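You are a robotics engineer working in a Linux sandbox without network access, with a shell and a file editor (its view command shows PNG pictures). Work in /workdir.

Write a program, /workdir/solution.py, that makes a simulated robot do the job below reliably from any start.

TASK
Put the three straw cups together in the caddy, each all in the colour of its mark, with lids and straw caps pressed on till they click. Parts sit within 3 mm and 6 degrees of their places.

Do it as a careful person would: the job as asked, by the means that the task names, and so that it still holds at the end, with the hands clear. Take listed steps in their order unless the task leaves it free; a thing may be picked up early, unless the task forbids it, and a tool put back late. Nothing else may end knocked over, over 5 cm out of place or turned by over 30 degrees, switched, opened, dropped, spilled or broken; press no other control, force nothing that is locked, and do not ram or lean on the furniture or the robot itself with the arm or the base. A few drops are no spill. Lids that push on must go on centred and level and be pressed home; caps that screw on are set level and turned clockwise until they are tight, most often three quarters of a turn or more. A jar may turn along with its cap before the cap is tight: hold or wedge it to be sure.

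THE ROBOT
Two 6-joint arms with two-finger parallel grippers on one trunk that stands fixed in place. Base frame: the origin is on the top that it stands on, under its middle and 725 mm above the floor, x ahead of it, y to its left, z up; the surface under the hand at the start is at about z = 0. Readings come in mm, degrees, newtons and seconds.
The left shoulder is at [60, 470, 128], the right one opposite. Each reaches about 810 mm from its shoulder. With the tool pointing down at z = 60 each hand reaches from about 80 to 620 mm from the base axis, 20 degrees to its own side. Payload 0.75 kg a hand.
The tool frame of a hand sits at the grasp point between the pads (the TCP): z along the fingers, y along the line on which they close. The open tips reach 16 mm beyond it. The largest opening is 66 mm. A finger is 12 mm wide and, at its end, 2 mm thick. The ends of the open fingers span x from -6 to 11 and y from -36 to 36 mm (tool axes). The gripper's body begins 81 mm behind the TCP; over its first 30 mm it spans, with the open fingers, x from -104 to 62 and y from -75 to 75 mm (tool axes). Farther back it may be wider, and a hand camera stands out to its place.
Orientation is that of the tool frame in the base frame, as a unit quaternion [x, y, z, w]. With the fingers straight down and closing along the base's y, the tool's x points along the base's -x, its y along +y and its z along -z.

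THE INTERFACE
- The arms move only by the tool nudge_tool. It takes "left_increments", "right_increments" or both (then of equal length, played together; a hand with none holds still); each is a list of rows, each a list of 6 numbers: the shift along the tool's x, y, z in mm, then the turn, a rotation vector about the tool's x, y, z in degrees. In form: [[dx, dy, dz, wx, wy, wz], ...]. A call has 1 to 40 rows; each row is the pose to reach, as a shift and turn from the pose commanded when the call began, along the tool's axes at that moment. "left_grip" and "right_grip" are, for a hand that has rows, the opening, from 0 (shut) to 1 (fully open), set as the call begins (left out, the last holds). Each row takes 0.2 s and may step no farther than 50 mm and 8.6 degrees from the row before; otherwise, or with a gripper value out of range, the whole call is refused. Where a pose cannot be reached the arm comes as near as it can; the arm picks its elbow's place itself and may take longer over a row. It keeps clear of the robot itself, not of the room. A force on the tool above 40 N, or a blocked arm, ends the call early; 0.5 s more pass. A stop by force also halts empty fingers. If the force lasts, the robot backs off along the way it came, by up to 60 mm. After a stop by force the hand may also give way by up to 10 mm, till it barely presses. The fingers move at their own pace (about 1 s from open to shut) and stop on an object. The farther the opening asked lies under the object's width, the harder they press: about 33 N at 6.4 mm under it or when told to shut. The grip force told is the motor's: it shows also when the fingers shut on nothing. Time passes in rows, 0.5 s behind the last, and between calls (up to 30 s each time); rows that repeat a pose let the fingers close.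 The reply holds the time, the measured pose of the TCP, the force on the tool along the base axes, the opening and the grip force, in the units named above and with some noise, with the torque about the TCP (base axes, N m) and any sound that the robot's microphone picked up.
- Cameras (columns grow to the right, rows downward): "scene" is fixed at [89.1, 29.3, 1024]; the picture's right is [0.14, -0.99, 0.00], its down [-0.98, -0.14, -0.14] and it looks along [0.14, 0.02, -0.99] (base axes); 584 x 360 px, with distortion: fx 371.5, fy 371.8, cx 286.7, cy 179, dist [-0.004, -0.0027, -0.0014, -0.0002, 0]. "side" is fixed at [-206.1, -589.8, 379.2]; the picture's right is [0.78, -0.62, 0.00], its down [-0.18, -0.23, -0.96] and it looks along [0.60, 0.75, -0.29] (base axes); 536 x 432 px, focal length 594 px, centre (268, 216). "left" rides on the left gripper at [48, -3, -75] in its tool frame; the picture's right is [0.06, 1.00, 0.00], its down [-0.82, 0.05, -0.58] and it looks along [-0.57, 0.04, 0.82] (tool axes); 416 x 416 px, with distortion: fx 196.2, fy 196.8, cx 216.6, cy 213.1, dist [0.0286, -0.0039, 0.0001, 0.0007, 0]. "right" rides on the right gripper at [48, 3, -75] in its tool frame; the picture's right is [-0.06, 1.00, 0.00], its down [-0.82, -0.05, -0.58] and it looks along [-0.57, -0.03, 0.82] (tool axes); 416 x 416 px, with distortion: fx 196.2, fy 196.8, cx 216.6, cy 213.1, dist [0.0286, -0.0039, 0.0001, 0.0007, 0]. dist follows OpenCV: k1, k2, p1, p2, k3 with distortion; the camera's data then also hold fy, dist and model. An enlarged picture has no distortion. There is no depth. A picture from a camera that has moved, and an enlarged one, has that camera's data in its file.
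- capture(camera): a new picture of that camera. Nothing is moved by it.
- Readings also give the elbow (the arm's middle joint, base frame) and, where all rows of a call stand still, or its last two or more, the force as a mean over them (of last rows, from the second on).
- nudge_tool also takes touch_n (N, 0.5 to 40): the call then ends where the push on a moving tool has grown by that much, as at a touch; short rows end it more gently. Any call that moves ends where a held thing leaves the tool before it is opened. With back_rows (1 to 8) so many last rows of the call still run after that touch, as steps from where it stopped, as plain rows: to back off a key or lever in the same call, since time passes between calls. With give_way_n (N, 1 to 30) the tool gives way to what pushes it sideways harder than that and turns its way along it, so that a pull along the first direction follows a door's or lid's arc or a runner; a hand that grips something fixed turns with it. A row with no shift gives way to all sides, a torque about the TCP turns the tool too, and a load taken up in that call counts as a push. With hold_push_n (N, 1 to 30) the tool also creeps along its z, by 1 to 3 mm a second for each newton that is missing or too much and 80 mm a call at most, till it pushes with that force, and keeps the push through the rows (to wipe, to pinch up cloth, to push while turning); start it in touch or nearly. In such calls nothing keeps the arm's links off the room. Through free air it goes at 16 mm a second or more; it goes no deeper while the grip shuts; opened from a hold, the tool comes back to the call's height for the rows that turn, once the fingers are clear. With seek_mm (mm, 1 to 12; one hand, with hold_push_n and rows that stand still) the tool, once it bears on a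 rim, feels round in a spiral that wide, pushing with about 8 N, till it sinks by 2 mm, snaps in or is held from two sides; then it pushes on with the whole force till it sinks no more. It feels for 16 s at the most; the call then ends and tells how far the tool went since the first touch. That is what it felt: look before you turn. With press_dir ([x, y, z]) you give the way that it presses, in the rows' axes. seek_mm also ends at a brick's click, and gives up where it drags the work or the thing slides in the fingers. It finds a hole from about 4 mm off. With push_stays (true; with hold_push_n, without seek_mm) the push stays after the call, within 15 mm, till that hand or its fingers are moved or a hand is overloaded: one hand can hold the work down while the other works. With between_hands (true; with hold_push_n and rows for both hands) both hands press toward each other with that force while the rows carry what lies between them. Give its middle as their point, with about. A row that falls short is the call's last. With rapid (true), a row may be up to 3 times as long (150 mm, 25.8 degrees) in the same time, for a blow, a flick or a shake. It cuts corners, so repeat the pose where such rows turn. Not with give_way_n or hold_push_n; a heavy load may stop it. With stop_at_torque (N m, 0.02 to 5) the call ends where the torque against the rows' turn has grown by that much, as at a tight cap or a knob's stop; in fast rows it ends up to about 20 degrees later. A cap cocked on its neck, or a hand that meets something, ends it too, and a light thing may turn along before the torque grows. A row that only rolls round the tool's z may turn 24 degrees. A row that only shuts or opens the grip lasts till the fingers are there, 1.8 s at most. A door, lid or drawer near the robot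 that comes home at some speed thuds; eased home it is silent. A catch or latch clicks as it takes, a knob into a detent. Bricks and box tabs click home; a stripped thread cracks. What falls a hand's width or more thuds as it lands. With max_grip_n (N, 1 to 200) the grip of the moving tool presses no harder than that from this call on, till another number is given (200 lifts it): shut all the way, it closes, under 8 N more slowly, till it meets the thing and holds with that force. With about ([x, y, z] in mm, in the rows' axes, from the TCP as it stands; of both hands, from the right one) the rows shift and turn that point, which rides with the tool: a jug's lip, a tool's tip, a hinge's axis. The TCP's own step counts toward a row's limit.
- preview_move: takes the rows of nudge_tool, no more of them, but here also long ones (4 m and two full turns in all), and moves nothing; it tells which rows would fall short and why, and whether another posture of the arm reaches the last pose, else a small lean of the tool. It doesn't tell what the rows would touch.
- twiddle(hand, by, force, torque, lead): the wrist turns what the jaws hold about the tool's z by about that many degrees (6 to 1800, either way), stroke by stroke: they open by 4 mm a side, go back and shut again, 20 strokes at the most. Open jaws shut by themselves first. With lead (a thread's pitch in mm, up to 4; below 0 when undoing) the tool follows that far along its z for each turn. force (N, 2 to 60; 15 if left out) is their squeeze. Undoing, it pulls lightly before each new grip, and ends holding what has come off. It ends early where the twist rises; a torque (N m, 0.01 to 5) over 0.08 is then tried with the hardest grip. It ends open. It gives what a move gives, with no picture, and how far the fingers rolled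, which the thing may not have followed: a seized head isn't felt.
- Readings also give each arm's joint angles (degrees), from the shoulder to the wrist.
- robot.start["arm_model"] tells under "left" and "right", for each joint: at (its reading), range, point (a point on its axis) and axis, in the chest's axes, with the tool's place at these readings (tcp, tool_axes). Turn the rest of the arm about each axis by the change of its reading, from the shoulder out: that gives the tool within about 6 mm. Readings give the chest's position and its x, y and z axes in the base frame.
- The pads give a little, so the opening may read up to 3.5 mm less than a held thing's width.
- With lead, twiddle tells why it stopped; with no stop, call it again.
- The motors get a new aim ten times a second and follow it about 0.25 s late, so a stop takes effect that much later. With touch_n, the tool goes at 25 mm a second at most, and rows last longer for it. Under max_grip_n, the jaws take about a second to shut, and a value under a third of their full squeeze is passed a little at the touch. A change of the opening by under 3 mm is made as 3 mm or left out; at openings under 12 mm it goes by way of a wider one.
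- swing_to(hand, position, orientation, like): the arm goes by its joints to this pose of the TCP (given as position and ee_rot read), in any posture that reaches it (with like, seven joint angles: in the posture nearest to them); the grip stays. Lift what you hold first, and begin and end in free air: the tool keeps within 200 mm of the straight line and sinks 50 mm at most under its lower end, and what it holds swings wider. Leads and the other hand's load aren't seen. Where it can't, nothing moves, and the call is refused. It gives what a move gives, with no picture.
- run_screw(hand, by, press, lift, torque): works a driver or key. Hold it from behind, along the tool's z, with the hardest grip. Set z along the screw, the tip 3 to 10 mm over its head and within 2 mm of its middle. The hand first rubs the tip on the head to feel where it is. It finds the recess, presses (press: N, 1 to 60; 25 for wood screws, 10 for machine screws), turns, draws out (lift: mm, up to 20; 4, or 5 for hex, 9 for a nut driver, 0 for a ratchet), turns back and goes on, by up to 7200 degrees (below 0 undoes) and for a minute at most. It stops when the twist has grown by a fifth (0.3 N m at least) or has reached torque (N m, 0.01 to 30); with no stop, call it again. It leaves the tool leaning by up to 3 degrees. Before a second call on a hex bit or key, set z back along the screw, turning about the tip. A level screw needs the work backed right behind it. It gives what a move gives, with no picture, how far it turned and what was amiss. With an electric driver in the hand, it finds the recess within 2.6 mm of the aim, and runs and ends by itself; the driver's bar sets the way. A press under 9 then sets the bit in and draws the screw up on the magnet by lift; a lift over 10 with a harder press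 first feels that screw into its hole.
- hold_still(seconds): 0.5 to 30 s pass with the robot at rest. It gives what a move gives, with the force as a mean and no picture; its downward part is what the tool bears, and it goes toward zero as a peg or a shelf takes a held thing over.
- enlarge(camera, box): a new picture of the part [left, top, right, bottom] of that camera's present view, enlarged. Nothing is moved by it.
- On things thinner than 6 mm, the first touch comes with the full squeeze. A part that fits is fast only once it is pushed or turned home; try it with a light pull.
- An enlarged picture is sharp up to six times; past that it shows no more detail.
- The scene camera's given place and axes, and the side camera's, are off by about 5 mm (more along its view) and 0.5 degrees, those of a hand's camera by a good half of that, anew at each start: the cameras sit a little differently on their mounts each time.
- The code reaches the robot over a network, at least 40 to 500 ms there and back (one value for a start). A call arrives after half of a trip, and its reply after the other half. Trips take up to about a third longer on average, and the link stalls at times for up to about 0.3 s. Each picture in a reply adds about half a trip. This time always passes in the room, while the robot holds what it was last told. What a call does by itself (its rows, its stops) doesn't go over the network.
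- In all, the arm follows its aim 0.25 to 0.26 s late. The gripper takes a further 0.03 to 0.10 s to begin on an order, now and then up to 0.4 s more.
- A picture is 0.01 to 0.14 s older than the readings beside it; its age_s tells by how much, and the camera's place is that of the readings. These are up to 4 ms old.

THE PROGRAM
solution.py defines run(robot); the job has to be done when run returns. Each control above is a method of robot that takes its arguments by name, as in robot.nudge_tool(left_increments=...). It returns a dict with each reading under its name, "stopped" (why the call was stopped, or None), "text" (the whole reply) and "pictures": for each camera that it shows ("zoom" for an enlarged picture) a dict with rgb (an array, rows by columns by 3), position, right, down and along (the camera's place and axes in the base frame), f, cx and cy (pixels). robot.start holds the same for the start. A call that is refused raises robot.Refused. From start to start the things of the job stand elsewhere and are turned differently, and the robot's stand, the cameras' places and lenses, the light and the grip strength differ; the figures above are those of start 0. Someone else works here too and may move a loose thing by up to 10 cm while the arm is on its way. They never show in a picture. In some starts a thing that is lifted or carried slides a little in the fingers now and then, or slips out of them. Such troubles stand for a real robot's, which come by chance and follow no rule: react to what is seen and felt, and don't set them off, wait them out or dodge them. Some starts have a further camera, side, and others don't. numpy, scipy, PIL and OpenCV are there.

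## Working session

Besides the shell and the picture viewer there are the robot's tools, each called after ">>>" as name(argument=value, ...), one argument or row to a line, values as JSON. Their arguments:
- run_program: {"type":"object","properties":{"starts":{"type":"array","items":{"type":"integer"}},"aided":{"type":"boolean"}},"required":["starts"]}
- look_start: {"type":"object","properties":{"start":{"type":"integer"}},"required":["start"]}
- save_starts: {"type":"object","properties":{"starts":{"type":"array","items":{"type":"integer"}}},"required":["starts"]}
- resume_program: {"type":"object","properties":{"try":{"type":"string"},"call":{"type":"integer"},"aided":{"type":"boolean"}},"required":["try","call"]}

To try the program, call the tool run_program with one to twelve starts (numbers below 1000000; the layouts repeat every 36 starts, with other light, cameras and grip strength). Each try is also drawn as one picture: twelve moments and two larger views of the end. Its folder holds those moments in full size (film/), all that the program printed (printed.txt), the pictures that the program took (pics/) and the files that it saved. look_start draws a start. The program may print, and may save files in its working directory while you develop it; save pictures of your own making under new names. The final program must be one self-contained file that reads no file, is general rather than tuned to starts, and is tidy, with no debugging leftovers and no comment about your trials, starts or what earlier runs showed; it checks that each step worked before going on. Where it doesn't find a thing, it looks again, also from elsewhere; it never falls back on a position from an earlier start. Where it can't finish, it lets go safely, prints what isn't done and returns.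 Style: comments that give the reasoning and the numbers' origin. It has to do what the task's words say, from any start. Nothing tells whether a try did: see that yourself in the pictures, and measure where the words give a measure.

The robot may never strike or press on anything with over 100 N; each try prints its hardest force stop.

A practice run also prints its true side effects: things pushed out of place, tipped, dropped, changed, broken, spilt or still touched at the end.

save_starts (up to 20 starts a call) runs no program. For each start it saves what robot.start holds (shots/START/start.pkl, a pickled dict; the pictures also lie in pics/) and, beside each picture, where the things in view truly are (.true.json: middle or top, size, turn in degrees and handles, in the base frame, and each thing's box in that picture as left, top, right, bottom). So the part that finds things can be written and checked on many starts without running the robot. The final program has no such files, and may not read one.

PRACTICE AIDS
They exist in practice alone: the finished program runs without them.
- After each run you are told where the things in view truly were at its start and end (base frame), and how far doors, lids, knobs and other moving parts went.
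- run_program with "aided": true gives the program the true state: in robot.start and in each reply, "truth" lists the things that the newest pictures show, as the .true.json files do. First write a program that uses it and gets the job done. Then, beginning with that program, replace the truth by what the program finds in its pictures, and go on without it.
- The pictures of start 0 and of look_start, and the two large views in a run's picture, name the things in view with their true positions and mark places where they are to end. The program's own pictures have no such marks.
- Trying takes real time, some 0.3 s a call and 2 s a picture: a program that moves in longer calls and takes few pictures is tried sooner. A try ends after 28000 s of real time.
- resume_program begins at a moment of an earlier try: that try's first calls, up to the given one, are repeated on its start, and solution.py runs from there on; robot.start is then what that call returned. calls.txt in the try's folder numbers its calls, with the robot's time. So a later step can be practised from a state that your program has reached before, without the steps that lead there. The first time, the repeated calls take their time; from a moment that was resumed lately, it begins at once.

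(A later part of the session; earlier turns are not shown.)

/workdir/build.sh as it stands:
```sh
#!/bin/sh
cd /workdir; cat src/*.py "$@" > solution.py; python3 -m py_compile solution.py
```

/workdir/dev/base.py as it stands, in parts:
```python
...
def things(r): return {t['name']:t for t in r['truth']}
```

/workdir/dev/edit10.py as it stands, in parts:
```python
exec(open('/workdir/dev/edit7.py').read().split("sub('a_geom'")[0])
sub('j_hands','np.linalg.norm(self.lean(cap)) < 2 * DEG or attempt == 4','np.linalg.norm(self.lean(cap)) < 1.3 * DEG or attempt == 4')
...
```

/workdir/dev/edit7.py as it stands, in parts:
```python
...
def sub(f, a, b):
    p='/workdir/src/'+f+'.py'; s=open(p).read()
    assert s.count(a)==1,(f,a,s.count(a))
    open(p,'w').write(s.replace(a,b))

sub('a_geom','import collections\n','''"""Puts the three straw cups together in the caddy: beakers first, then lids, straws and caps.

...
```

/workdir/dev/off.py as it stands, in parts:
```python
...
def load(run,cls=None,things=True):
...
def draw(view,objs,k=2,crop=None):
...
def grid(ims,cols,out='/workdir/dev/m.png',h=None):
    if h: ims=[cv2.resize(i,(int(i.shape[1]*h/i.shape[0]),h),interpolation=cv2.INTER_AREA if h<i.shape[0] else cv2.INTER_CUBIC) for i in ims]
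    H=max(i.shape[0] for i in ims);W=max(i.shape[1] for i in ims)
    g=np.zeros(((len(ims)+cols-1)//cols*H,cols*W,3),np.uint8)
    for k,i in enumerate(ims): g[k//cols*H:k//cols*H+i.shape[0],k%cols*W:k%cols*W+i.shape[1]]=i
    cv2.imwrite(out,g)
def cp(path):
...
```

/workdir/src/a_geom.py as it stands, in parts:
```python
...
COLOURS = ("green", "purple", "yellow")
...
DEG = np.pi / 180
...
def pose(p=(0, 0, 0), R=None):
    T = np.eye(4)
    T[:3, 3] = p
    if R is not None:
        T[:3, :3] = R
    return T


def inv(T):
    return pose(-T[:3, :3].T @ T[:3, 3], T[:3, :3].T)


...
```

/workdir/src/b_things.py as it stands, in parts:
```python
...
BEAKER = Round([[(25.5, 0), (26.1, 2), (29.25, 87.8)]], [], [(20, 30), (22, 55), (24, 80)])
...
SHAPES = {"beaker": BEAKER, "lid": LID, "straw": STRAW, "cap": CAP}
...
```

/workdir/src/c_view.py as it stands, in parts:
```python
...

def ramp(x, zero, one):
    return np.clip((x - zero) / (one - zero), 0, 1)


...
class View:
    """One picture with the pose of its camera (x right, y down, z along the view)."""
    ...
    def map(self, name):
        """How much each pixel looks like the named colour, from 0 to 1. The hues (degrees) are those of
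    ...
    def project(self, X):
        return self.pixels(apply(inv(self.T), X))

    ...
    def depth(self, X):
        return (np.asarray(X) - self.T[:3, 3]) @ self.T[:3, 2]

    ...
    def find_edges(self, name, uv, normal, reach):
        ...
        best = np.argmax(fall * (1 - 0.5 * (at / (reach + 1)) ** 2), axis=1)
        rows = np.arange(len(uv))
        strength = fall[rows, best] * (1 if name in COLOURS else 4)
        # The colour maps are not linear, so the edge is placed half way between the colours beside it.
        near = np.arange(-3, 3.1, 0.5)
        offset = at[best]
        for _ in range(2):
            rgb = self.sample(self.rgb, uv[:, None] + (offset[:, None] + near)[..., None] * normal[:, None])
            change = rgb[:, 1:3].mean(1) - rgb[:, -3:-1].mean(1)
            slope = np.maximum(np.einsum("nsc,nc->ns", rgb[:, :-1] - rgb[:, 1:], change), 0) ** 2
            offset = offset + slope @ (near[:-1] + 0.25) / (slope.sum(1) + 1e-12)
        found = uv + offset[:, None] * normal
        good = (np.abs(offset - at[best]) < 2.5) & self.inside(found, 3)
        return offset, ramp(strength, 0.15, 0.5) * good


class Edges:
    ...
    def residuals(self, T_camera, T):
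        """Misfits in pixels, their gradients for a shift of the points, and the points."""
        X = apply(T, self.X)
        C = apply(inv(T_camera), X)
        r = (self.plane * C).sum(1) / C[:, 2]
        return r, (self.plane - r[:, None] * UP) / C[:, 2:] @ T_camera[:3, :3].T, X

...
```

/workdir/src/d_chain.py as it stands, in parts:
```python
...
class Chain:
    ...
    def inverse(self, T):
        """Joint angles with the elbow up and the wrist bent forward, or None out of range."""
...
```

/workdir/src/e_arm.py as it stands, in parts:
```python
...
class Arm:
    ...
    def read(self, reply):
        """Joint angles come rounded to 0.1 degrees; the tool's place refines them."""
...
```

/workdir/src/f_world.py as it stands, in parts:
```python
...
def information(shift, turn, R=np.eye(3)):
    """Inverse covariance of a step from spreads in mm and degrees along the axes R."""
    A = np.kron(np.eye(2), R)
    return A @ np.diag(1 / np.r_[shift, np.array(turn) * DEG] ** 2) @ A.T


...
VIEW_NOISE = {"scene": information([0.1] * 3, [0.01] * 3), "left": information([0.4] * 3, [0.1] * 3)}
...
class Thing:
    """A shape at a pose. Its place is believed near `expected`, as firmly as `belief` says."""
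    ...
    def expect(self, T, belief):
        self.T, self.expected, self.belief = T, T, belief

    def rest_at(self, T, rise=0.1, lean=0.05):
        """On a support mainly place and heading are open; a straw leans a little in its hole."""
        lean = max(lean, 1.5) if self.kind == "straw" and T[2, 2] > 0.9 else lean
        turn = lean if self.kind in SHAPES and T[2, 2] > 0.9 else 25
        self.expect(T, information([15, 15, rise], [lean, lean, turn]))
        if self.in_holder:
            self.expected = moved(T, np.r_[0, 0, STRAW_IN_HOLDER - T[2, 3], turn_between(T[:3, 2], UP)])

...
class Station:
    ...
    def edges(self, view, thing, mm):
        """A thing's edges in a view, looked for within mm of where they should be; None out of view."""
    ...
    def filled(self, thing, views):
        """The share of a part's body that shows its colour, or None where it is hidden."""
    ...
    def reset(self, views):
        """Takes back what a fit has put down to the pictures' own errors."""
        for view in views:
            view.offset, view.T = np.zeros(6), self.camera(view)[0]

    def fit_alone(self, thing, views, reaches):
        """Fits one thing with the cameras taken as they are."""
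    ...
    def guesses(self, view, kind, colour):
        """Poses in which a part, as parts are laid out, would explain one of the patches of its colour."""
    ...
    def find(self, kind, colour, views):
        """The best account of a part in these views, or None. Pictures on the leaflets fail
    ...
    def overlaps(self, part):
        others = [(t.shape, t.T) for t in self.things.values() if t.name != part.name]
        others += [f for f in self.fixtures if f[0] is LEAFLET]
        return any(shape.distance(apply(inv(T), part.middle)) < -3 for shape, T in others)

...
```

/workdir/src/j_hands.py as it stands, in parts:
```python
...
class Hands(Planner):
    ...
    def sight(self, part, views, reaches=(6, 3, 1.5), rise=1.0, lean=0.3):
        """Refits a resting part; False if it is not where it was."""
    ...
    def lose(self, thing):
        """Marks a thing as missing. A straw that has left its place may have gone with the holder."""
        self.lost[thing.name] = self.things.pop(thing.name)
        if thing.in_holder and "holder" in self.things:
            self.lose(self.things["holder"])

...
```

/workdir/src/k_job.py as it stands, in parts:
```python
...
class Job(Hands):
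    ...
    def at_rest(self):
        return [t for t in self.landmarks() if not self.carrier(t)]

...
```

```bash
cd /workdir && ls runs/021_start45/pics | grep png | sed -n '20,175p' | tr '\n' ' '; echo; sed -n '131,260p' runs/021_start45/calls.txt | cut -c1-110 | awk '{printf "%s:%s:%s ",$1,$2,substr($4,1,3)}'; cat dev/show.py
```

```text
038_right.png 041_right.png 043_right.png 046_right.png 048_right.png 051_right.png 054_scene.png 056_zoom.png 060_zoom.png 061_zoom.png 062_zoom.png 063_zoom.png 064_zoom.png 065_zoom.png 066_zoom.png 067_zoom.png 068_scene.png 069_scene.png 071_zoom.png 076_zoom.png 079_zoom.png 082_zoom.png 083_zoom.png 085_zoom.png 086_zoom.png 092_zoom.png 093_zoom.png 094_scene.png 098_zoom.png 103_zoom.png 107_zoom.png 109_zoom.png 110_zoom.png 116_zoom.png 117_zoom.png 123_zoom.png 124_zoom.png 125_scene.png 128_zoom.png 132_zoom.png 133_zoom.png 134_zoom.png 135_zoom.png 136_zoom.png 137_zoom.png 138_zoom.png 139_zoom.png 140_scene.png 141_scene.png 143_zoom.png 147_zoom.png 148_zoom.png 149_zoom.png 150_zoom.png 151_zoom.png 152_zoom.png 153_zoom.png 154_zoom.png 155_scene.png 156_scene.png 158_zoom.png 161_zoom.png 163_zoom.png 164_zoom.png 165_zoom.png 166_zoom.png 167_zoom.png 168_zoom.png 169_zoom.png 170_scene.png 171_scene.png 173_zoom.png 176_zoom.png 177_zoom.png 178_zoom.png 179_zoom.png 181_zoom.png 182_zoom.png 183_zoom.png 184_zoom.png 185_scene.png 186_scene.png 188_zoom.png 191_zoom.png 192_zoom.png 193_zoom.png 194_zoom.png 195_zoom.png 196_zoom.png 198_zoom.png 199_zoom.png 200_scene.png 201_scene.png 203_zoom.png 206_zoom.png 207_zoom.png 208_zoom.png 209_zoom.png 210_zoom.png 211_zoom.png 212_zoom.png 213_zoom.png 215_scene.png 216_scene.png 218_zoom.png 221_zoom.png 222_zoom.png 223_zoom.png 224_zoom.png 225_zoom.png 226_zoom.png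 227_zoom.png 228_zoom.png 229_scene.png 230_scene.png 232_zoom.png 238_zoom.png 240_zoom.png 241_zoom.png 242_zoom.png 243_zoom.png 244_zoom.png 245_zoom.png 246_zoom.png 247_scene.png 249_zoom.png 251_zoom.png 253_zoom.png 256_left.png 258_left.png 260_left.png 262_left.png 265_left.png 267_left.png 270_right.png 273_right.png 276_left.png 278_left.png 280_left.png 283_left.png 286_right.png 288_right.png 289_scene.png 292_zoom.png 295_zoom.png 298_zoom.png 302_zoom.png 303_zoom.png 304_zoom.png 310_zoom.png 311_zoom.png 312_zoom.png 314_zoom.png 315_zoom.png 316_zoom.png 324_zoom.png 
131:242.1:enl 132:242.5:enl 133:242.9:enl 134:243.9:cap 135:244.9:cap 136:250.4:nud 137:250.6:enl 138:253.4:nud 139:257.8:nud 140:258.0:enl 141:258.4:enl 142:258.8:enl 143:259.2:enl 144:259.5:enl 145:259.9:enl 146:260.3:enl 147:260.6:enl 148:261.6:cap 149:262.6:cap 150:268.0:nud 151:268.3:enl 152:271.1:nud 153:275.5:nud 154:275.7:enl 155:276.1:enl 156:276.4:enl 157:276.8:enl 158:277.2:enl 159:277.6:enl 160:278.0:enl 161:278.3:enl 162:279.5:cap 163:280.5:cap 164:285.9:nud 165:286.1:enl 166:288.8:nud 167:293.2:nud 168:293.5:enl 169:293.9:enl 170:294.3:enl 171:294.7:enl 172:295.1:enl 173:295.4:enl 174:295.8:enl 175:296.2:enl 176:297.2:cap 177:298.3:cap 178:303.7:nud 179:303.9:enl 180:306.6:nud 181:311.0:nud 182:311.2:enl 183:311.6:enl 184:312.1:enl 185:312.4:enl 186:312.8:enl 187:313.2:enl 188:313.6:enl 189:314.0:enl 190:315.0:cap 191:315.9:cap 192:321.3:nud 193:321.6:enl 194:324.3:nud 195:328.7:nud 196:329.0:enl 197:329.4:enl 198:329.7:enl 199:330.1:enl 200:330.5:enl 201:330.9:enl 202:331.3:enl 203:331.6:enl 204:332.6:cap 205:334.9:cap 206:339.9:nud 207:340.1:enl 208:342.6:nud 209:344.5:nud 210:347.5:nud 211:348.4:swi 212:352.4:nud 213:352.6:enl 214:353.1:enl 215:353.4:enl 216:353.8:enl 217:354.2:enl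 218:354.6:enl 219:354.9:enl 220:355.3:enl 221:356.3:cap 222:360.9:nud 223:361.2:enl 224:364.7:nud 225:365.0:enl 226:370.0:nud 227:370.3:enl 228:375.6:nud 229:375.8:cap 230:383.1:nud 231:383.4:cap 232:388.9:nud 233:389.2:cap 234:395.1:nud 235:395.3:cap 236:401.3:nud 237:401.6:cap 238:407.2:nud 239:407.4:cap 240:411.6:nud 241:416.3:nud 242:416.6:cap 243:422.6:nud 244:422.8:cap 245:425.7:nud 246:430.3:nud 247:430.5:cap 248:434.4:nud 249:434.7:cap 250:440.3:nud 251:440.6:cap 252:446.5:nud 253:446.8:cap 254:452.8:nud 255:456.3:nud 256:456.6:cap 257:463.9:nud 258:464.2:cap 259:465.5:cap 260:470.6:nud # usage: show.py run n1 n2 ...  -> overlays of the fitted things ('5a' draws all things)
exec(open('/workdir/dev/off.py').read())
st,views=load(sys.argv[1]); ims=[]
for a in sys.argv[2:]:
    v=views[int(a.rstrip('an'))]; f=v.things if a[-1]=='a' else {} if a[-1]=='n' else getattr(v,'fitted',None) or {}
    objs=[]
    for name,T in f.items():
        if name=='holder': continue
        colour,kind=(None,name) if ' ' not in name else name.split()
        objs.append((st.things['caddy'].shape if kind=='caddy' else SHAPES[kind],T,colour))
    im=draw(v,objs,1.5); ims.append(cv2.resize(im,(int(im.shape[1]*380/im.shape[0]),380),interpolation=cv2.INTER_AREA))
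rows=[[]]
for im in ims:
    if sum(i.shape[1] for i in rows[-1])+im.shape[1]>1620: rows.append([])
    rows[-1].append(im)
rows=[np.hstack(r) for r in rows]; W=max(r.shape[1] for r in rows)
cv2.imwrite('/workdir/dev/m.png',np.vstack([np.pad(r,((0,0),(0,W-r.shape[1]),(0,0))) for r in rows]))
```

```bash
cd /workdir && cat > dev/mont.py <<'E'
import sys,cv2,glob,numpy as np
ims=[]
for a in sys.argv[2:]:
    im=cv2.imread(glob.glob(f'/workdir/runs/{sys.argv[1]}/pics/{int(a):03d}_*.png')[0]); im=cv2.resize(im,(int(im.shape[1]*380/im.shape[0]),380),interpolation=cv2.INTER_AREA)
    cv2.putText(im,a,(5,20),0,0.7,(0,0,255),2); ims.append(im)
rows=[[]]
for im in ims:
    if sum(i.shape[1] for i in rows[-1])+im.shape[1]>1620: rows.append([])
    rows[-1].append(im)
rows=[np.hstack(r) for r in rows]; W=max(r.shape[1] for r in rows)
cv2.imwrite('/workdir/dev/m.png',np.vstack([np.pad(r,((0,0),(0,W-r.shape[1]),(0,0))) for r in rows]))
E
python3 dev/mont.py 021_start45 56 71 128 143 218 232 249 251 253 256
```

```text
(no output)
```

View /workdir/dev/m.png

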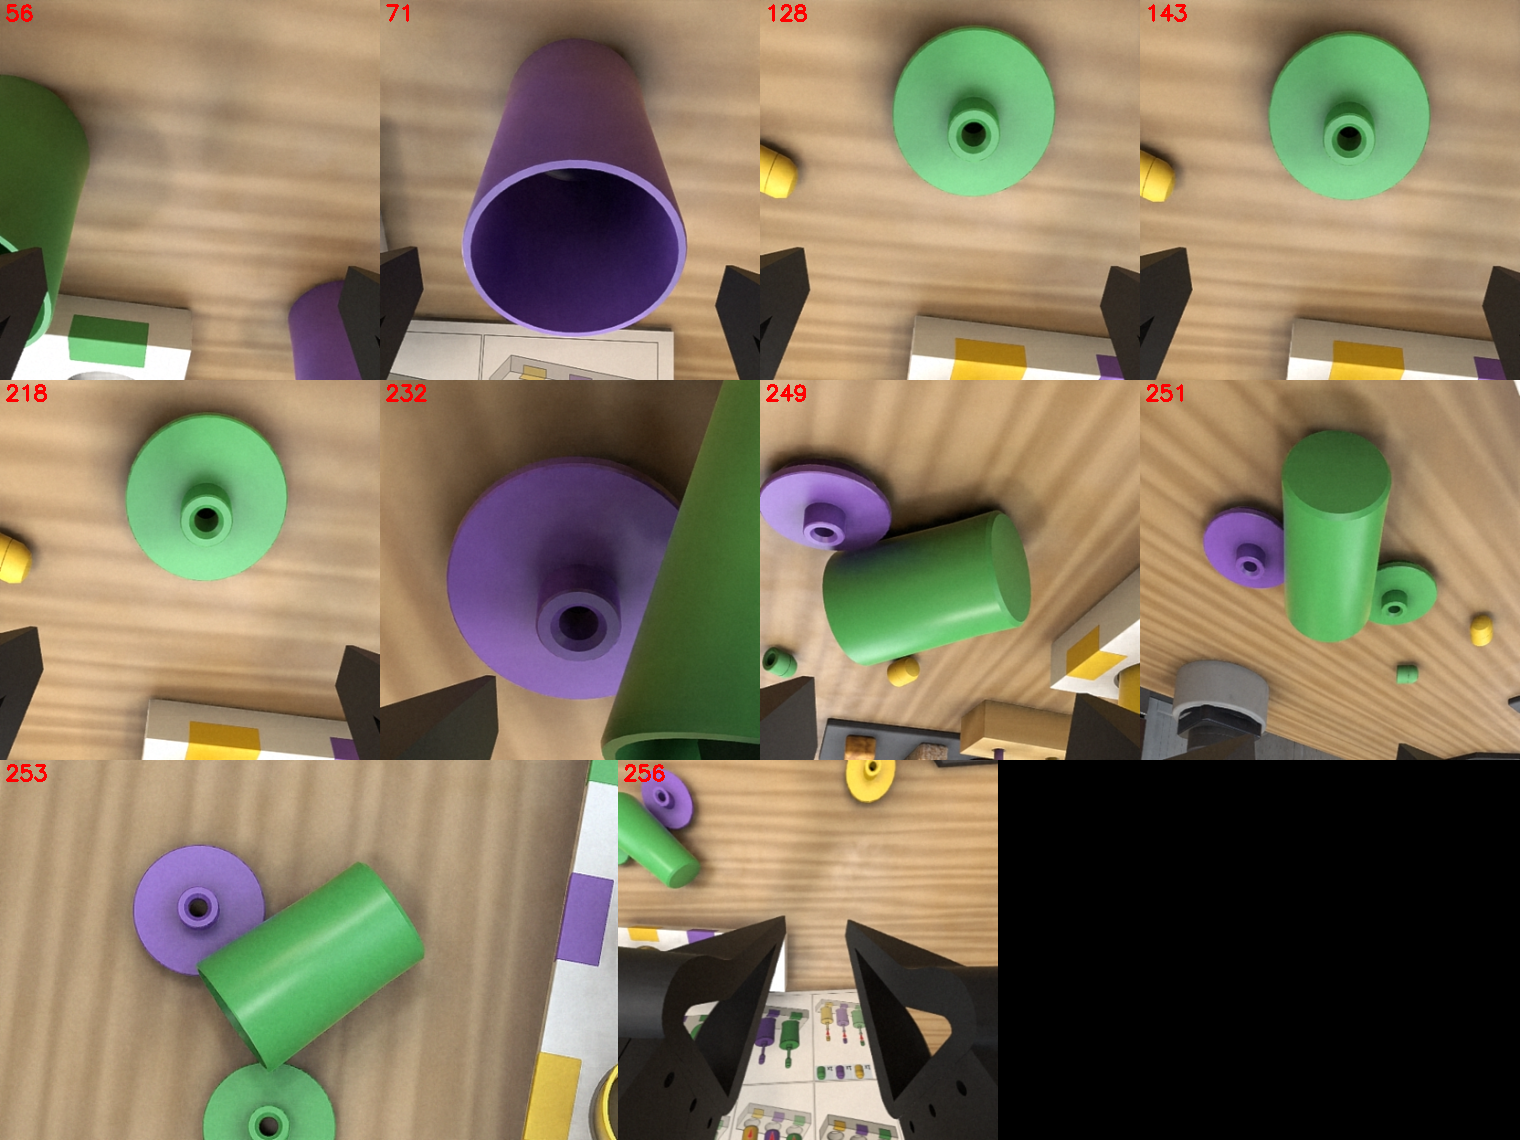

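```bash
cd /workdir && ./build.sh dev/dbg.py; cat dev/off.py
```

```text
import pickle, json, glob, sys, time
def DBG(*a): print(*a)
GONE=[]
for f in sorted(glob.glob('/workdir/src/*.py')): exec(compile(open(f).read(),f,'exec'))
np.set_printoptions(precision=2,suppress=True,linewidth=200)
class Fake:
    def __init__(s,start): s.start=start
def load(run,cls=None,things=True):
    d=pickle.load(open(glob.glob(f'/workdir/runs/{run}/log.pkl')[0] if not run.endswith('.pkl') else run,'rb'))
    st=(cls or Job)(Fake(d['start']))
    st.scene_error=d['scene']
    for h in SIDES: st.arms[h].errors=d['errors'][h]
    if things:
        for n,(kind,colour,T,marks) in d['things'].items():
            sh=Caddy(marks) if kind=='caddy' else HOLDER if kind=='holder' else SHAPES[kind]
            st.things[n]=Thing(kind,colour,sh,T)
    st.fixtures+=[(LEAFLET,T) for T in d['fix']]
    folder=glob.glob(f'/workdir/runs/{run}/log.pkl')[0][:-7]
    pics=sorted((f for f in glob.glob(folder+'pics/*.png') if '/000_' not in f),key=lambda f:int(f.split('/')[-1].split('_')[0]))
    class Views:
        def __len__(s): return len(d['views'])
        def __getitem__(s,k):
            if isinstance(k,slice): return [s[i] for i in range(*k.indices(len(s)))]
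            x=d['views'][k]; v=View.__new__(View); v.__dict__.update(x)
            v.rgb=(x['rgb8'] if 'rgb8' in x else cv2.imread(pics[k])[...,::-1]).astype(np.float32)/255
            v.hsv=cv2.cvtColor(cv2.GaussianBlur(v.rgb,(0,0),0.8),cv2.COLOR_RGB2HSV); v.maps={}
            v.T=moved(st.camera(v)[0],v.offset)
            return v
    views=Views()
    st.truth=d['truth']; st.d=d
    return st,views
def draw(view,objs,k=2,crop=None):
    im=cv2.resize((view.rgb*255).astype(np.uint8)[...,::-1],None,fx=k,fy=k,interpolation=cv2.INTER_CUBIC).copy()
    for o in objs:
        sh,T,c=(o.shape,o.T,o.colour) if isinstance(o,Thing) else o
        eye=apply(inv(T),view.T[:3,3])
        if hasattr(sh,'edges'): E=[(n,X) for n,ol,(X,t,_) in sh.edges(eye,c)]
        else: E=[('dark',np.vstack(sh.clouds))]
        for name,X in E:
            W=apply(T,X)
            for uv,z in zip(view.project(W),view.depth(W)):
                if z>10 and np.abs(uv).max()<3000: cv2.circle(im,tuple(np.round(((uv+.5)*k-.5)*8).astype(int)),8,(0,0,255) if name!='dark' else (255,255,0),-1,cv2.LINE_AA,3)
    if crop is not None:
        p,r=crop; c=((view.project(p)+.5)*k).astype(int); r=int(r*k*view.f[0]/view.depth(p))
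        im=cv2.getRectSubPix(im,(2*r,2*r),(float(c[0]),float(c[1])))
    cv2.putText(im,f'{getattr(view,"number","")} {view.camera}',(3,14),0,0.5,(255,0,0),1)
    return im
def grid(ims,cols,out='/workdir/dev/m.png',h=None):
    if h: ims=[cv2.resize(i,(int(i.shape[1]*h/i.shape[0]),h),interpolation=cv2.INTER_AREA if h<i.shape[0] else cv2.INTER_CUBIC) for i in ims]
    H=max(i.shape[0] for i in ims);W=max(i.shape[1] for i in ims)
    g=np.zeros(((len(ims)+cols-1)//cols*H,cols*W,3),np.uint8)
    for k,i in enumerate(ims): g[k//cols*H:k//cols*H+i.shape[0],k%cols*W:k%cols*W+i.shape[1]]=i
    cv2.imwrite(out,g)
def cp(path):
    d=pickle.load(open(glob.glob(path)[0],'rb')); st=Job(Fake(d['start'])); st.scene_error=d['scene']
    for n,(kind,colour,T,marks,done) in d['things'].items():
        st.things[n]=Thing(kind,colour,Caddy(marks) if kind=='caddy' else HOLDER if kind=='holder' else SHAPES[kind],T); st.things[n].done,st.things[n].clicked=done
    st.lost={n:Thing(k,c,HOLDER if k=='holder' else SHAPES[k],T) for n,(k,c,T) in d['lost'].items()}; st.holes=d['holes']
    for h,a in st.arms.items():
        a.errors,(a.aim,a.anchored,a.way,a.learned),held,a.in_hand=d['arms'][h]; a.held=held and st.things[held]
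        if a.aim is not None: a.q=a.aim
    st.fixtures+=[(LEAFLET if c is None else Solid(c),T) for c,T in d['fix']]; st.unknown=cKDTree(d['unknown'])
    return st
def pitch(hold): return round(np.arctan2(hold.grasp[0,2],-hold.grasp[2,2])/DEG)
```

>>> run_program(
  starts=[45],
)

```text
start 45: the program ran to its end; ended at 706 s after 423 calls; force stops 0; side effects: none; picture: runs/022_start45/film.png
truly, at the start (base frame, mm): cup caddy middle [400.0, 87.0, 16.0], turned -95.0 degrees; green beaker middle [260.0, 212.0, 44.0], turned 87.0 degrees; green straw middle [448.0, -189.0, 75.0], turned -8.0 degrees; purple beaker middle [361.0, 297.0, 44.0], turned 74.0 degrees; purple straw middle [349.0, -175.0, 75.0], turned -8.0 degrees; yellow beaker middle [62.0, 106.0, 44.0], turned -163.0 degrees; yellow straw middle [398.0, -182.0, 75.0], turned -8.0 degrees; green beaker lid middle [227.0, -10.0, 11.0], turned -62.0 degrees; green straw cap middle [170.0, -107.0, 9.0], turned -40.0 degrees; purple beaker lid middle [187.0, 82.0, 11.0], turned -96.0 degrees; purple straw cap middle [459.0, -91.0, 9.0], turned -70.0 degrees; yellow beaker lid middle [165.0, 340.0, 11.0], turned 169.0 degrees; yellow straw cap middle [254.0, -91.0, 9.0], turned 64.0 degrees; straw holder middle [398.0, -182.0, 16.0], turned -8.0 degrees; syrup tub middle [370.0, -295.0, 22.0], turned -90.0 degrees; sugared toast stick middle [305.0, -295.0, 18.0], turned -95.0 degrees
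truly, at the end (base frame, mm): cup caddy middle [400.0, 87.0, 16.0], turned -95.0 degrees; green beaker middle [414.0, 169.0, 54.0], turned 88.0 degrees; green straw middle [414.0, 169.0, 84.0], turned 39.0 degrees; purple beaker middle [406.0, 87.0, 54.0], turned -22.0 degrees; purple straw middle [406.0, 87.0, 84.0], turned 27.0 degrees; yellow beaker middle [398.0, 6.0, 54.0], turned -43.0 degrees; yellow straw middle [398.0, 6.0, 84.0], turned -12.0 degrees; green beaker lid middle [414.0, 169.0, 102.0], turned -62.0 degrees; green straw cap middle [414.0, 169.0, 154.0], turned -149.0 degrees; purple beaker lid middle [406.0, 87.0, 102.0], turned -96.0 degrees; purple straw cap middle [406.0, 87.0, 154.0], turned -168.0 degrees; yellow beaker lid middle [398.0, 6.0, 102.0], turned -11.0 degrees; yellow straw cap middle [398.0, 6.0, 154.0], turned 180.0 degrees; red pizza box front wall middle [320.0, -476.0, 2.0], turned to -0.0 degrees (shut 90.0, open 0.0); red pizza box middle [320.0, -583.0, 2.0], turned -180.0 degrees; red pizza box wall top middle [320.0, -447.0, 2.0], turned to -0.0 degrees (shut 90.0, open 0.0)
truly, parts that move: red pizza box front wall turns from 90 (shut) to 0 (open) degrees: -0 at the start, -0 to -0 on the way, -0 at the end; red pizza box wall top turns from 90 (shut) to 0 (open) degrees: -0 at the start, -0 to -0 on the way, -0 at the end; red pizza box right front ear turns from 90 (shut) to 0 (open) degrees: -0 at the start, -0 to -0 on the way, -0 at the end
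All three cups are together in the caddy.
```

```bash
cd /workdir && ls runs/022_start45/*.pkl | head -4; cat runs/021_start45/pics/060_zoom.json | head -c 700; echo; cat runs/021_start45/pics/249_zoom.json | head -c 700; echo; sed -n '1,12p' runs/021_start45/calls.txt; cat > dev/t45.py <<'E'
exec(open('/workdir/dev/off.py').read())
cps=sorted(glob.glob('/workdir/runs/022_start45/cp_*.pkl'),key=lambda f:int(f.split('_')[-1][:-4]))
st=cp(cps[0]); wood=pickle.load(open(cps[0],'rb'))['wood']
def pic(n,camera='scene',run='021_start45'):
    f=glob.glob(f'/workdir/runs/{run}/pics/{n:03d}_*.png')[0]; d=json.load(open(f[:-3]+'json')); d['rgb']=cv2.imread(f)[...,::-1]
    v=View(d,camera,wood[camera]); v.noise=VIEW_NOISE[camera]; v.number=n
    v.q=None
    if camera!='scene': v.q=st.arms[camera].chain.inverse(v.given@inv(st.mounts[camera]))
    st.reset([v]); v.arms={s:(v.q if s==camera else a.q,66) for s,a in st.arms.items()}
    return v
E
cat > dev/t46.py <<'E'
exec(open('/workdir/dev/t45.py').read())
views=[pic(n) for n in range(60,68)]
for t in st.at_rest():
    if t.colour and not st.sight(t,views,(4,2,1.2),0.3,0.3): print('lost',t.name); st.lose(t)
for view in views:
    for T in st.guesses(view,'beaker','green'):
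        part=Thing('beaker','green',BEAKER,T); f0=st.filled(part,[view]); st.fit_alone(part,[view],(6,3,1.5)); m=part.match; f=st.filled(part,[view])
        st.fit_alone(part,views,(2.5,1.2)); print(view.number,T[:3,3],f0,m,f,part.T[:3,3],part.match,part.seen,st.overlaps(part))
p=st.find('beaker','green',views); print(p.T[:3,3],p.match)
grid([draw(v,[p],1) for v in views],3,h=330)
E
python3 dev/t46.py
```

```text
runs/022_start45/cp_111.pkl
runs/022_start45/cp_144.pkl
runs/022_start45/cp_176.pkl
runs/022_start45/cp_208.pkl
{"position": [269.4, -88.4, 1351.1], "right": [0.9962, 0.0876, 0.0], "down": [0.087, -0.9892, -0.1176], "along": [-0.0103, 0.1172, -0.9931], "f": 1265.0, "cx": 275.5, "cy": 434.7, "age_s": 0.111}
{"position": [179.8, 405.6, 210.3], "right": [0.9864, 0.1642, 0.0041], "down": [0.035, -0.234, 0.9717], "along": [0.1604, -0.9583, -0.2365], "f": 826.2, "cx": 200.1, "cy": 503.8, "age_s": 0.132}
1 0.9 s swing_to
2 3.7 s nudge_tool
3 4.7 s swing_to
4 8.4 s nudge_tool
5 8.7 s capture
6 9.1 s enlarge
7 9.5 s enlarge
8 9.8 s enlarge
9 10.2 s enlarge
10 10.6 s enlarge
11 11.1 s enlarge
12 23.6 s nudge_tool
    sight yellow lid 0.9710144927536232 1.0 [ 0.01  0.23 -0.02]
    sight green straw 0.625 1.0 [-0.37 -0.66 -0.02]
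    sight purple straw 0.5884901171512141 1.0 [1.04 2.15 0.  ]
    sight yellow straw 0.5824012208197799 1.0 [-3.17  2.44 -0.02]
    sight green cap 0.9664634146341463 1.0 [-0.09 -0.29 -0.02]
    sight yellow cap 0.8209876543209876 1.0 [-0.01 -0.3  -0.05]
    sight green beaker 0.0 0.0 [0. 0. 0.]
lost green beaker
    sight purple beaker 0.6704545454545454 1.0 [ 0.15  0.37 -0.09]
    sight yellow beaker 0.9006211180124224 0.9545454545454546 [ 0.34 -0.01  0.04]
    sight green lid 0.9803921568627451 1.0 [ 0.17 -0.   -0.01]
    sight purple lid 0.9803921568627451 1.0 [ 0.03  0.02 -0.11]
    sight purple cap 0.7740963855421686 1.0 [-0.32 -0.26 -0.05]
60 [520.05 221.24   0.  ] 0.75 0.1279139138501266 0.75 [524.94 218.54   0.  ] 0.17347769048951922 14.572126001119614 True
60 [274.   156.61   0.  ] 0.7857142857142857 0.2609483486498302 1.0 [274.7  147.69  -0.  ] 0.3216334739545255 96.81167566031218 False
61 [520.15 221.08   0.  ] 0.75 0.12928371823259763 0.75 [524.86 218.47   0.  ] 0.18957469630099477 15.924274489283562 True
61 [274.67 145.17   0.  ] 1.0 0.33 1.0 [275.67 139.55  -0.01] 0.40413589677528333 122.85731261968613 False
61 [226.66 -14.33   0.  ] 1.0 0.6666666666666666 1.0 [228.76 -17.86  -0.  ] 0.8888888888888888 64.0 False
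62 [226.56 -14.48   0.  ] 1.0 0.6666666666666666 1.0 [228.7  -17.88  -0.  ] 0.8823529411764706 60.0 False
64 [520.13 221.32   0.  ] 0.75 0.09685277140566281 0.75 [525.12 218.56   0.  ] 0.16644636319861525 13.981494508683681 True
64 [274.04 156.68   0.  ] 0.7857142857142857 0.239087792003856 1.0 [274.72 147.43  -0.  ] 0.32082342108090717 96.24702632427216 False
65 [520.08 221.11   0.  ] 0.75 0.1310237113918577 0.75 [524.87 218.46   0.  ] 0.1901859233067149 15.975617557764053 True
65 [274.72 145.22   0.  ] 1.0 0.35 1.0 [275.63 139.59  -0.01] 0.3909268541947791 118.84176367521286 False
65 [226.64 -14.25   0.  ] 1.0 0.6521739130434783 1.0 [228.76 -17.85  -0.  ] 0.8888888888888888 64.0 False
66 [226.65 -14.54   0.  ] 1.0 0.6923076923076923 1.0 [228.76 -17.86  -0.  ] 0.8888888888888888 64.0 False
[228.76 -17.86  -0.  ] 0.8888888888888888
```

```bash
cd /workdir && cat > dev/t46.py <<'E'
exec(open('/workdir/dev/t45.py').read())
views=[pic(n) for n in range(60,68)]
st.lose(st.things['green beaker'])
v=views[1]
ims=[]
for p in ([274.67,145.17,0],[275.67,139.55,0]):
    part=Thing('beaker','green',BEAKER,pose(p)); ims.append(draw(v,[part],4,(part.middle,55)))
m=cv2.resize(v.map('green'),None,fx=4,fy=4); c=((v.project(part.middle)+.5)*4).astype(int); r=ims[0].shape[0]//2
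ims.append(cv2.cvtColor((m[c[1]-r:c[1]+r,c[0]-r:c[0]+r]*255).astype(np.uint8),cv2.COLOR_GRAY2BGR))
grid(ims,3)
for dy in range(-16,10,3):
  print(dy,[ (round(p.match,2),p.T[:2,3].round().tolist()) for p in [st.fit_alone(Thing('beaker','green',BEAKER,pose([275+dx,140+dy,0])),[v],(6,3,1.5)) for dx in (-6,0,6)]])
E
python3 dev/t46.py
```

```text
-16 [(np.float64(0.23), [271.0, 134.0]), (np.float64(0.24), [272.0, 137.0]), (np.float64(0.22), [280.0, 127.0])]
-13 [(np.float64(0.23), [272.0, 135.0]), (np.float64(0.35), [273.0, 139.0]), (np.float64(0.24), [280.0, 130.0])]
-10 [(np.float64(0.26), [273.0, 138.0]), (np.float64(0.34), [276.0, 140.0]), (np.float64(0.22), [278.0, 136.0])]
-7 [(np.float64(0.38), [273.0, 139.0]), (np.float64(0.3), [276.0, 140.0]), (np.float64(0.21), [277.0, 136.0])]
-4 [(np.float64(0.35), [273.0, 140.0]), (np.float64(0.3), [276.0, 140.0]), (np.float64(0.33), [276.0, 140.0])]
-1 [(np.float64(0.26), [274.0, 140.0]), (np.float64(0.33), [276.0, 140.0]), (np.float64(0.34), [276.0, 140.0])]
2 [(np.float64(0.31), [273.0, 140.0]), (np.float64(0.32), [276.0, 140.0]), (np.float64(0.33), [276.0, 140.0])]
5 [(np.float64(0.36), [273.0, 140.0]), (np.float64(0.34), [276.0, 140.0]), (np.float64(0.37), [276.0, 140.0])]
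8 [(np.float64(0.19), [275.0, 141.0]), (np.float64(0.36), [276.0, 140.0]), (np.float64(0.32), [277.0, 141.0])]
```

View /workdir/dev/m.png

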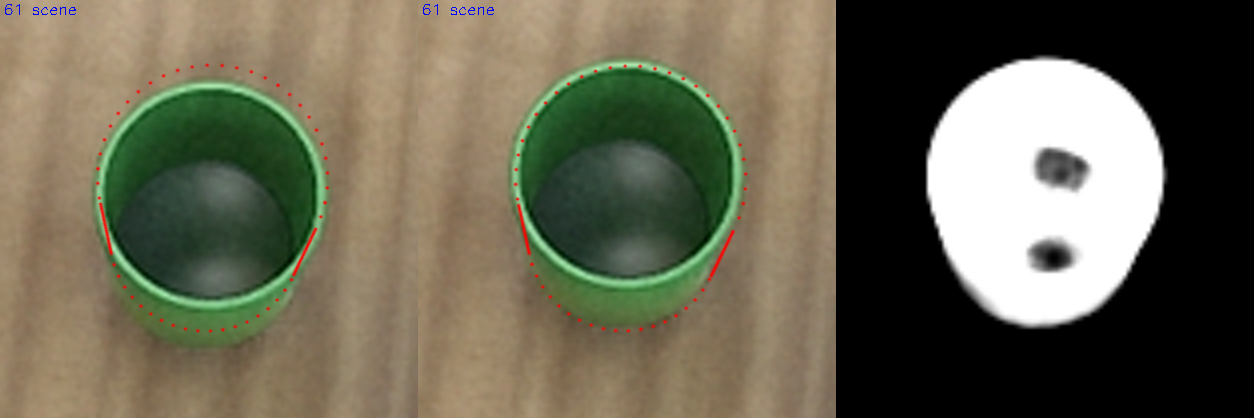

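```bash
cd /workdir && cat > dev/t46.py <<'E'
exec(open('/workdir/dev/t45.py').read())
st.lose(st.things['green beaker'])
ims=[]
for n in (61,65,133,137,148,222):
    v=pic(n)
    a=st.fit_alone(Thing('beaker','green',BEAKER,pose([275,142,0])),[v],(6,3,1.5))
    b=Thing('beaker','green',BEAKER,pose([275,142,0])); b.rest_at(b.T,1,3); st.fit_alone(b,[v],(6,3,1.5,1))
    c=Thing('beaker','green',BEAKER,pose([275,142,0])); c.rest_at(c.T,15,0.05); st.fit_alone(c,[v],(6,3,1.5,1))
    print(n,a.match,a.T[:3,3],'|',b.match,b.T[:3,3],b.T[:3,2]/DEG,'|',c.match,c.T[:3,3])
    ims.append(draw(v,[b],4,(b.middle,55)))
grid(ims,3)
E
python3 dev/t46.py
```

```text
61 0.32 [275.92 139.72  -0.  ] | 0.4602576190233231 [274.58 141.16  -0.17] [-0.16 -1.75 57.27] | 0.48870188534259795 [274.99 146.21 -36.33]
65 0.28 [275.03 140.49  -0.  ] | 0.51 [273.46 140.71  -0.16] [ 0.33 -1.32 57.28] | 0.5491892403364181 [274.58 146.42 -37.7 ]
133 0.32 [275.61 140.02  -0.  ] | 0.42553065836429593 [274.38 140.85  -0.13] [ 0.27 -1.51 57.28] | 0.47 [275.02 145.8  -34.33]
137 0.2895353424549103 [274.06 140.61  -0.  ] | 0.4654401582479477 [274.32 141.27  -0.2 ] [ 0.04 -1.77 57.27] | 0.5264269775152206 [274.42 146.48 -37.77]
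148 0.33 [275.81 139.65  -0.  ] | 0.4461645936965942 [274.06 140.78  -0.15] [ 0.26 -1.48 57.28] | 0.5054660713672638 [274.8  145.87 -34.97]
222 0.36 [276.14 139.77  -0.  ] | 0.39878891468048094 [273.57 140.48  -0.13] [ 1.22 -1.08 57.27] | 0.4478199821710587 [275.   145.76 -34.3 ]
```

```bash
cd /workdir && python3 - <<'E'
exec(open('/workdir/dev/edit7.py').read().split("sub('a_geom'")[0])
sub('c_view','''            change = rgb[:, 1:3].mean(1) - rgb[:, -3:-1].mean(1)
''','''            change = rgb[:, 1:3].mean(1) - rgb[:, -3:-1].mean(1)
            if name in COLOURS:     # brightness counts less, or a beaker's lit rim would pass for its surroundings
                change -= (1 - BRIGHTNESS) * change.mean(1, keepdims=True)
''')
sub('c_view','''def ramp(x, zero, one):''','''BRIGHTNESS = 0.1


def ramp(x, zero, one):''')
E
cat > dev/t47.py <<'E'
exec(open('/workdir/dev/off.py').read())
import multiprocessing as mp
WS=(1,0.3,0.15,0.07,0.02)
def work(run):
    global BRIGHTNESS
    st,views=load(run); out=[]; kinds={n:(t.kind,t.colour,t.shape) for n,t in st.things.items()}
    for k,x in enumerate(st.d['views']):
        survey=k in range(1,9) and x['camera']=='scene'
        if not (survey or (x.get('fitted') and k>25 and k%2==0)): continue
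        v=views[k]
        poses=st.d['views'][27]['things'] if survey else {**v.things,**v.fitted}
        for name in (poses if survey else v.fitted):
            if name not in kinds or kinds[name][1] is None: continue
            res=[]
            for w in WS:
                BRIGHTNESS=w
                st.things={n:Thing(*kinds[n],T) for n,T in poses.items() if n in kinds}
                t=st.things[name]; t.expect(t.T,information([3,3,0.3 if survey else 2],[0.3]*3 if survey else [2]*3))
                st.fit_alone(t,[v],(3,1.5,1)); e=st.edges(v,t,1.0)
                if not e or e.expected<25: break
                r=e.residuals(v.T,t.T)[0]*v.depth(t.middle)/v.f[0]
                res.append((t.match,np.median(np.abs(r)) if len(r) else 1,np.median(r) if len(r) else 0,*(t.T[:3,3]-poses[name][:3,3])))
            else: out.append(('tile' if survey else 'scene' if v.camera=='scene' else 'hand',kinds[name][0],kinds[name][1],np.array(res)))
    return out
runs=['019_start%d'%k for k in range(29,35)]+['020_start0','020_start3','022_start45']
with mp.Pool(4) as p: out=sum(p.map(work,runs),[])
for cam in ('tile','scene','hand'):
    for kind in SHAPES:
        for c in COLOURS:
            a=np.array([o[3] for o in out if o[:3]==(cam,kind,c)])
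            if len(a): print(f'{cam:5s} {kind:6s} {c:6s} {len(a):3d} match',a[:,:,0].mean(0),'p10',np.percentile(a[:,:,0],10,axis=0),'res',a[:,:,1].mean(0),'bias',a[:,:,2].mean(0)[[0,3]])
E
nproc; time python3 dev/t47.py
```

```text
2
tile  beaker green   27 match [0.49 0.58 0.62 0.66 0.67] p10 [0. 0. 0. 0. 0.] res [0.59 0.51 0.51 0.46 0.43] bias [ 0.27 -0.01]
tile  beaker purple  34 match [0.66 0.76 0.81 0.83 0.84] p10 [0.52 0.66 0.71 0.74 0.76] res [0.46 0.38 0.35 0.34 0.33] bias [ 0.23 -0.09]
tile  beaker yellow  28 match [0.8  0.85 0.87 0.88 0.89] p10 [0.69 0.74 0.76 0.8  0.8 ] res [0.22 0.19 0.18 0.17 0.19] bias [ 0.03 -0.04]
tile  lid    green   20 match [0.85 0.85 0.85 0.85 0.85] p10 [0.79 0.79 0.79 0.79 0.79] res [0.14 0.14 0.15 0.16 0.17] bias [ 0.03 -0.11]
tile  lid    purple  16 match [0.84 0.84 0.84 0.84 0.84] p10 [0.78 0.78 0.75 0.75 0.75] res [0.2  0.16 0.16 0.17 0.21] bias [ 0.16 -0.12]
tile  lid    yellow  22 match [0.85 0.85 0.85 0.85 0.85] p10 [0.83 0.83 0.83 0.83 0.83] res [0.14 0.13 0.14 0.17 0.27] bias [-0.02 -0.15]
tile  straw  green   18 match [0.7  0.72 0.74 0.75 0.78] p10 [0.59 0.62 0.62 0.65 0.69] res [0.38 0.33 0.29 0.26 0.22] bias [0.19 0.13]
tile  straw  purple  16 match [0.7  0.72 0.74 0.76 0.8 ] p10 [0.58 0.62 0.61 0.64 0.74] res [0.33 0.3  0.28 0.25 0.22] bias [0.13 0.06]
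tile  straw  yellow  16 match [0.65 0.67 0.7  0.73 0.77] p10 [0.51 0.54 0.61 0.64 0.67] res [0.52 0.45 0.41 0.33 0.25] bias [0.11 0.09]
tile  cap    green   27 match [0.84 0.87 0.88 0.9  0.9 ] p10 [0.75 0.8  0.82 0.86 0.85] res [0.18 0.18 0.21 0.23 0.24] bias [0.08 0.22]
tile  cap    purple  27 match [0.66 0.74 0.76 0.76 0.76] p10 [0. 0. 0. 0. 0.] res [0.47 0.37 0.33 0.31 0.31] bias [0.28 0.14]
tile  cap    yellow  20 match [0.67 0.74 0.76 0.77 0.78] p10 [0.53 0.61 0.65 0.68 0.68] res [0.56 0.51 0.47 0.42 0.39] bias [0.45 0.3 ]
scene beaker green    6 match [0.5  0.5  0.5  0.51 0.51] p10 [0.01 0.01 0.01 0.01 0.01] res [0.43 0.42 0.42 0.42 0.42] bias [0.01 0.01]
scene beaker purple   2 match [0.71 0.74 0.75 0.75 0.74] p10 [0.7  0.73 0.75 0.75 0.73] res [0.06 0.07 0.07 0.07 0.06] bias [0.   0.01]
scene beaker yellow  12 match [0.77 0.77 0.77 0.77 0.77] p10 [0.71 0.72 0.71 0.71 0.71] res [0.12 0.1  0.11 0.11 0.1 ] bias [-0.02 -0.01]
scene lid    green    3 match [0.56 0.56 0.55 0.55 0.55] p10 [0.19 0.19 0.19 0.18 0.18] res [0.23 0.14 0.23 0.16 0.22] bias [-0.09 -0.16]
scene lid    purple   2 match [0.76 0.76 0.76 0.76 0.76] p10 [0.76 0.76 0.76 0.76 0.76] res [0.07 0.05 0.05 0.05 0.06] bias [-0.03 -0.04]
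scene straw  green    1 match [0.71 0.79 0.79 0.81 0.81] p10 [0.71 0.79 0.79 0.81 0.81] res [0.15 0.12 0.1  0.07 0.04] bias [0.14 0.06]
scene straw  purple   4 match [0.57 0.64 0.66 0.66 0.66] p10 [0.3  0.39 0.39 0.39 0.41] res [0.19 0.28 0.27 0.23 0.21] bias [0.08 0.17]
scene straw  yellow   2 match [0.72 0.74 0.76 0.76 0.79] p10 [0.67 0.7  0.7  0.7  0.75] res [0.12 0.1  0.09 0.08 0.06] bias [0.09 0.04]
scene cap    green    3 match [0.68 0.7  0.69 0.7  0.71] p10 [0.64 0.65 0.64 0.65 0.65] res [0.06 0.06 0.05 0.04 0.04] bias [-0.02 -0.02]
scene cap    purple   4 match [0.75 0.76 0.76 0.76 0.77] p10 [0.71 0.71 0.71 0.72 0.74] res [0.05 0.04 0.03 0.03 0.03] bias [-0.02 -0.01]
scene cap    yellow   7 match [0.75 0.76 0.76 0.76 0.76] p10 [0.62 0.62 0.63 0.63 0.63] res [0.05 0.04 0.04 0.04 0.04] bias [-0.02 -0.01]
hand  beaker green   66 match [0.7  0.71 0.72 0.72 0.73] p10 [0.57 0.58 0.58 0.58 0.58] res [0.12 0.12 0.12 0.12 0.12] bias [0.01 0.01]
hand  beaker purple  63 match [0.74 0.74 0.75 0.75 0.76] p10 [0.64 0.65 0.65 0.66 0.65] res [0.11 0.11 0.11 0.11 0.11] bias [0.01 0.01]
hand  beaker yellow  61 match [0.73 0.73 0.74 0.74 0.74] p10 [0.55 0.55 0.55 0.55 0.55] res [0.12 0.11 0.11 0.1  0.1 ] bias [0.01 0.01]
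hand  lid    green   83 match [0.75 0.75 0.76 0.76 0.76] p10 [0.62 0.62 0.64 0.65 0.67] res [0.07 0.07 0.07 0.07 0.07] bias [ 0. -0.]
hand  lid    purple  68 match [0.71 0.72 0.72 0.72 0.72] p10 [0.51 0.51 0.51 0.49 0.49] res [0.08 0.08 0.07 0.07 0.07] bias [-0.01 -0.01]
hand  lid    yellow  72 match [0.75 0.75 0.76 0.75 0.76] p10 [0.62 0.63 0.62 0.62 0.61] res [0.07 0.07 0.07 0.07 0.07] bias [0. 0.]
hand  straw  green   57 match [0.76 0.77 0.77 0.77 0.78] p10 [0.64 0.64 0.64 0.64 0.64] res [0.07 0.06 0.06 0.06 0.06] bias [0.01 0.01]
hand  straw  purple  56 match [0.78 0.79 0.79 0.79 0.79] p10 [0.68 0.69 0.7  0.71 0.72] res [0.06 0.06 0.05 0.05 0.05] bias [0.01 0.  ]
hand  straw  yellow  56 match [0.78 0.79 0.79 0.79 0.79] p10 [0.72 0.73 0.72 0.73 0.73] res [0.08 0.07 0.06 0.06 0.06] bias [0.01 0.  ]
hand  cap    green   73 match [0.84 0.84 0.84 0.85 0.85] p10 [0.75 0.76 0.77 0.77 0.78] res [0.06 0.06 0.06 0.05 0.05] bias [-0.01 -0.01]
hand  cap    purple  66 match [0.8  0.8  0.8  0.8  0.81] p10 [0.71 0.71 0.71 0.71 0.73] res [0.08 0.08 0.07 0.07 0.07] bias [-0.01 -0.01]
hand  cap    yellow  67 match [0.8  0.81 0.81 0.81 0.81] p10 [0.68 0.69 0.7  0.71 0.72] res [0.06 0.05 0.05 0.05 0.05] bias [-0.01 -0.01]
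real	1m3.638s
user	2m3.614s
sys	0m1.207s
```

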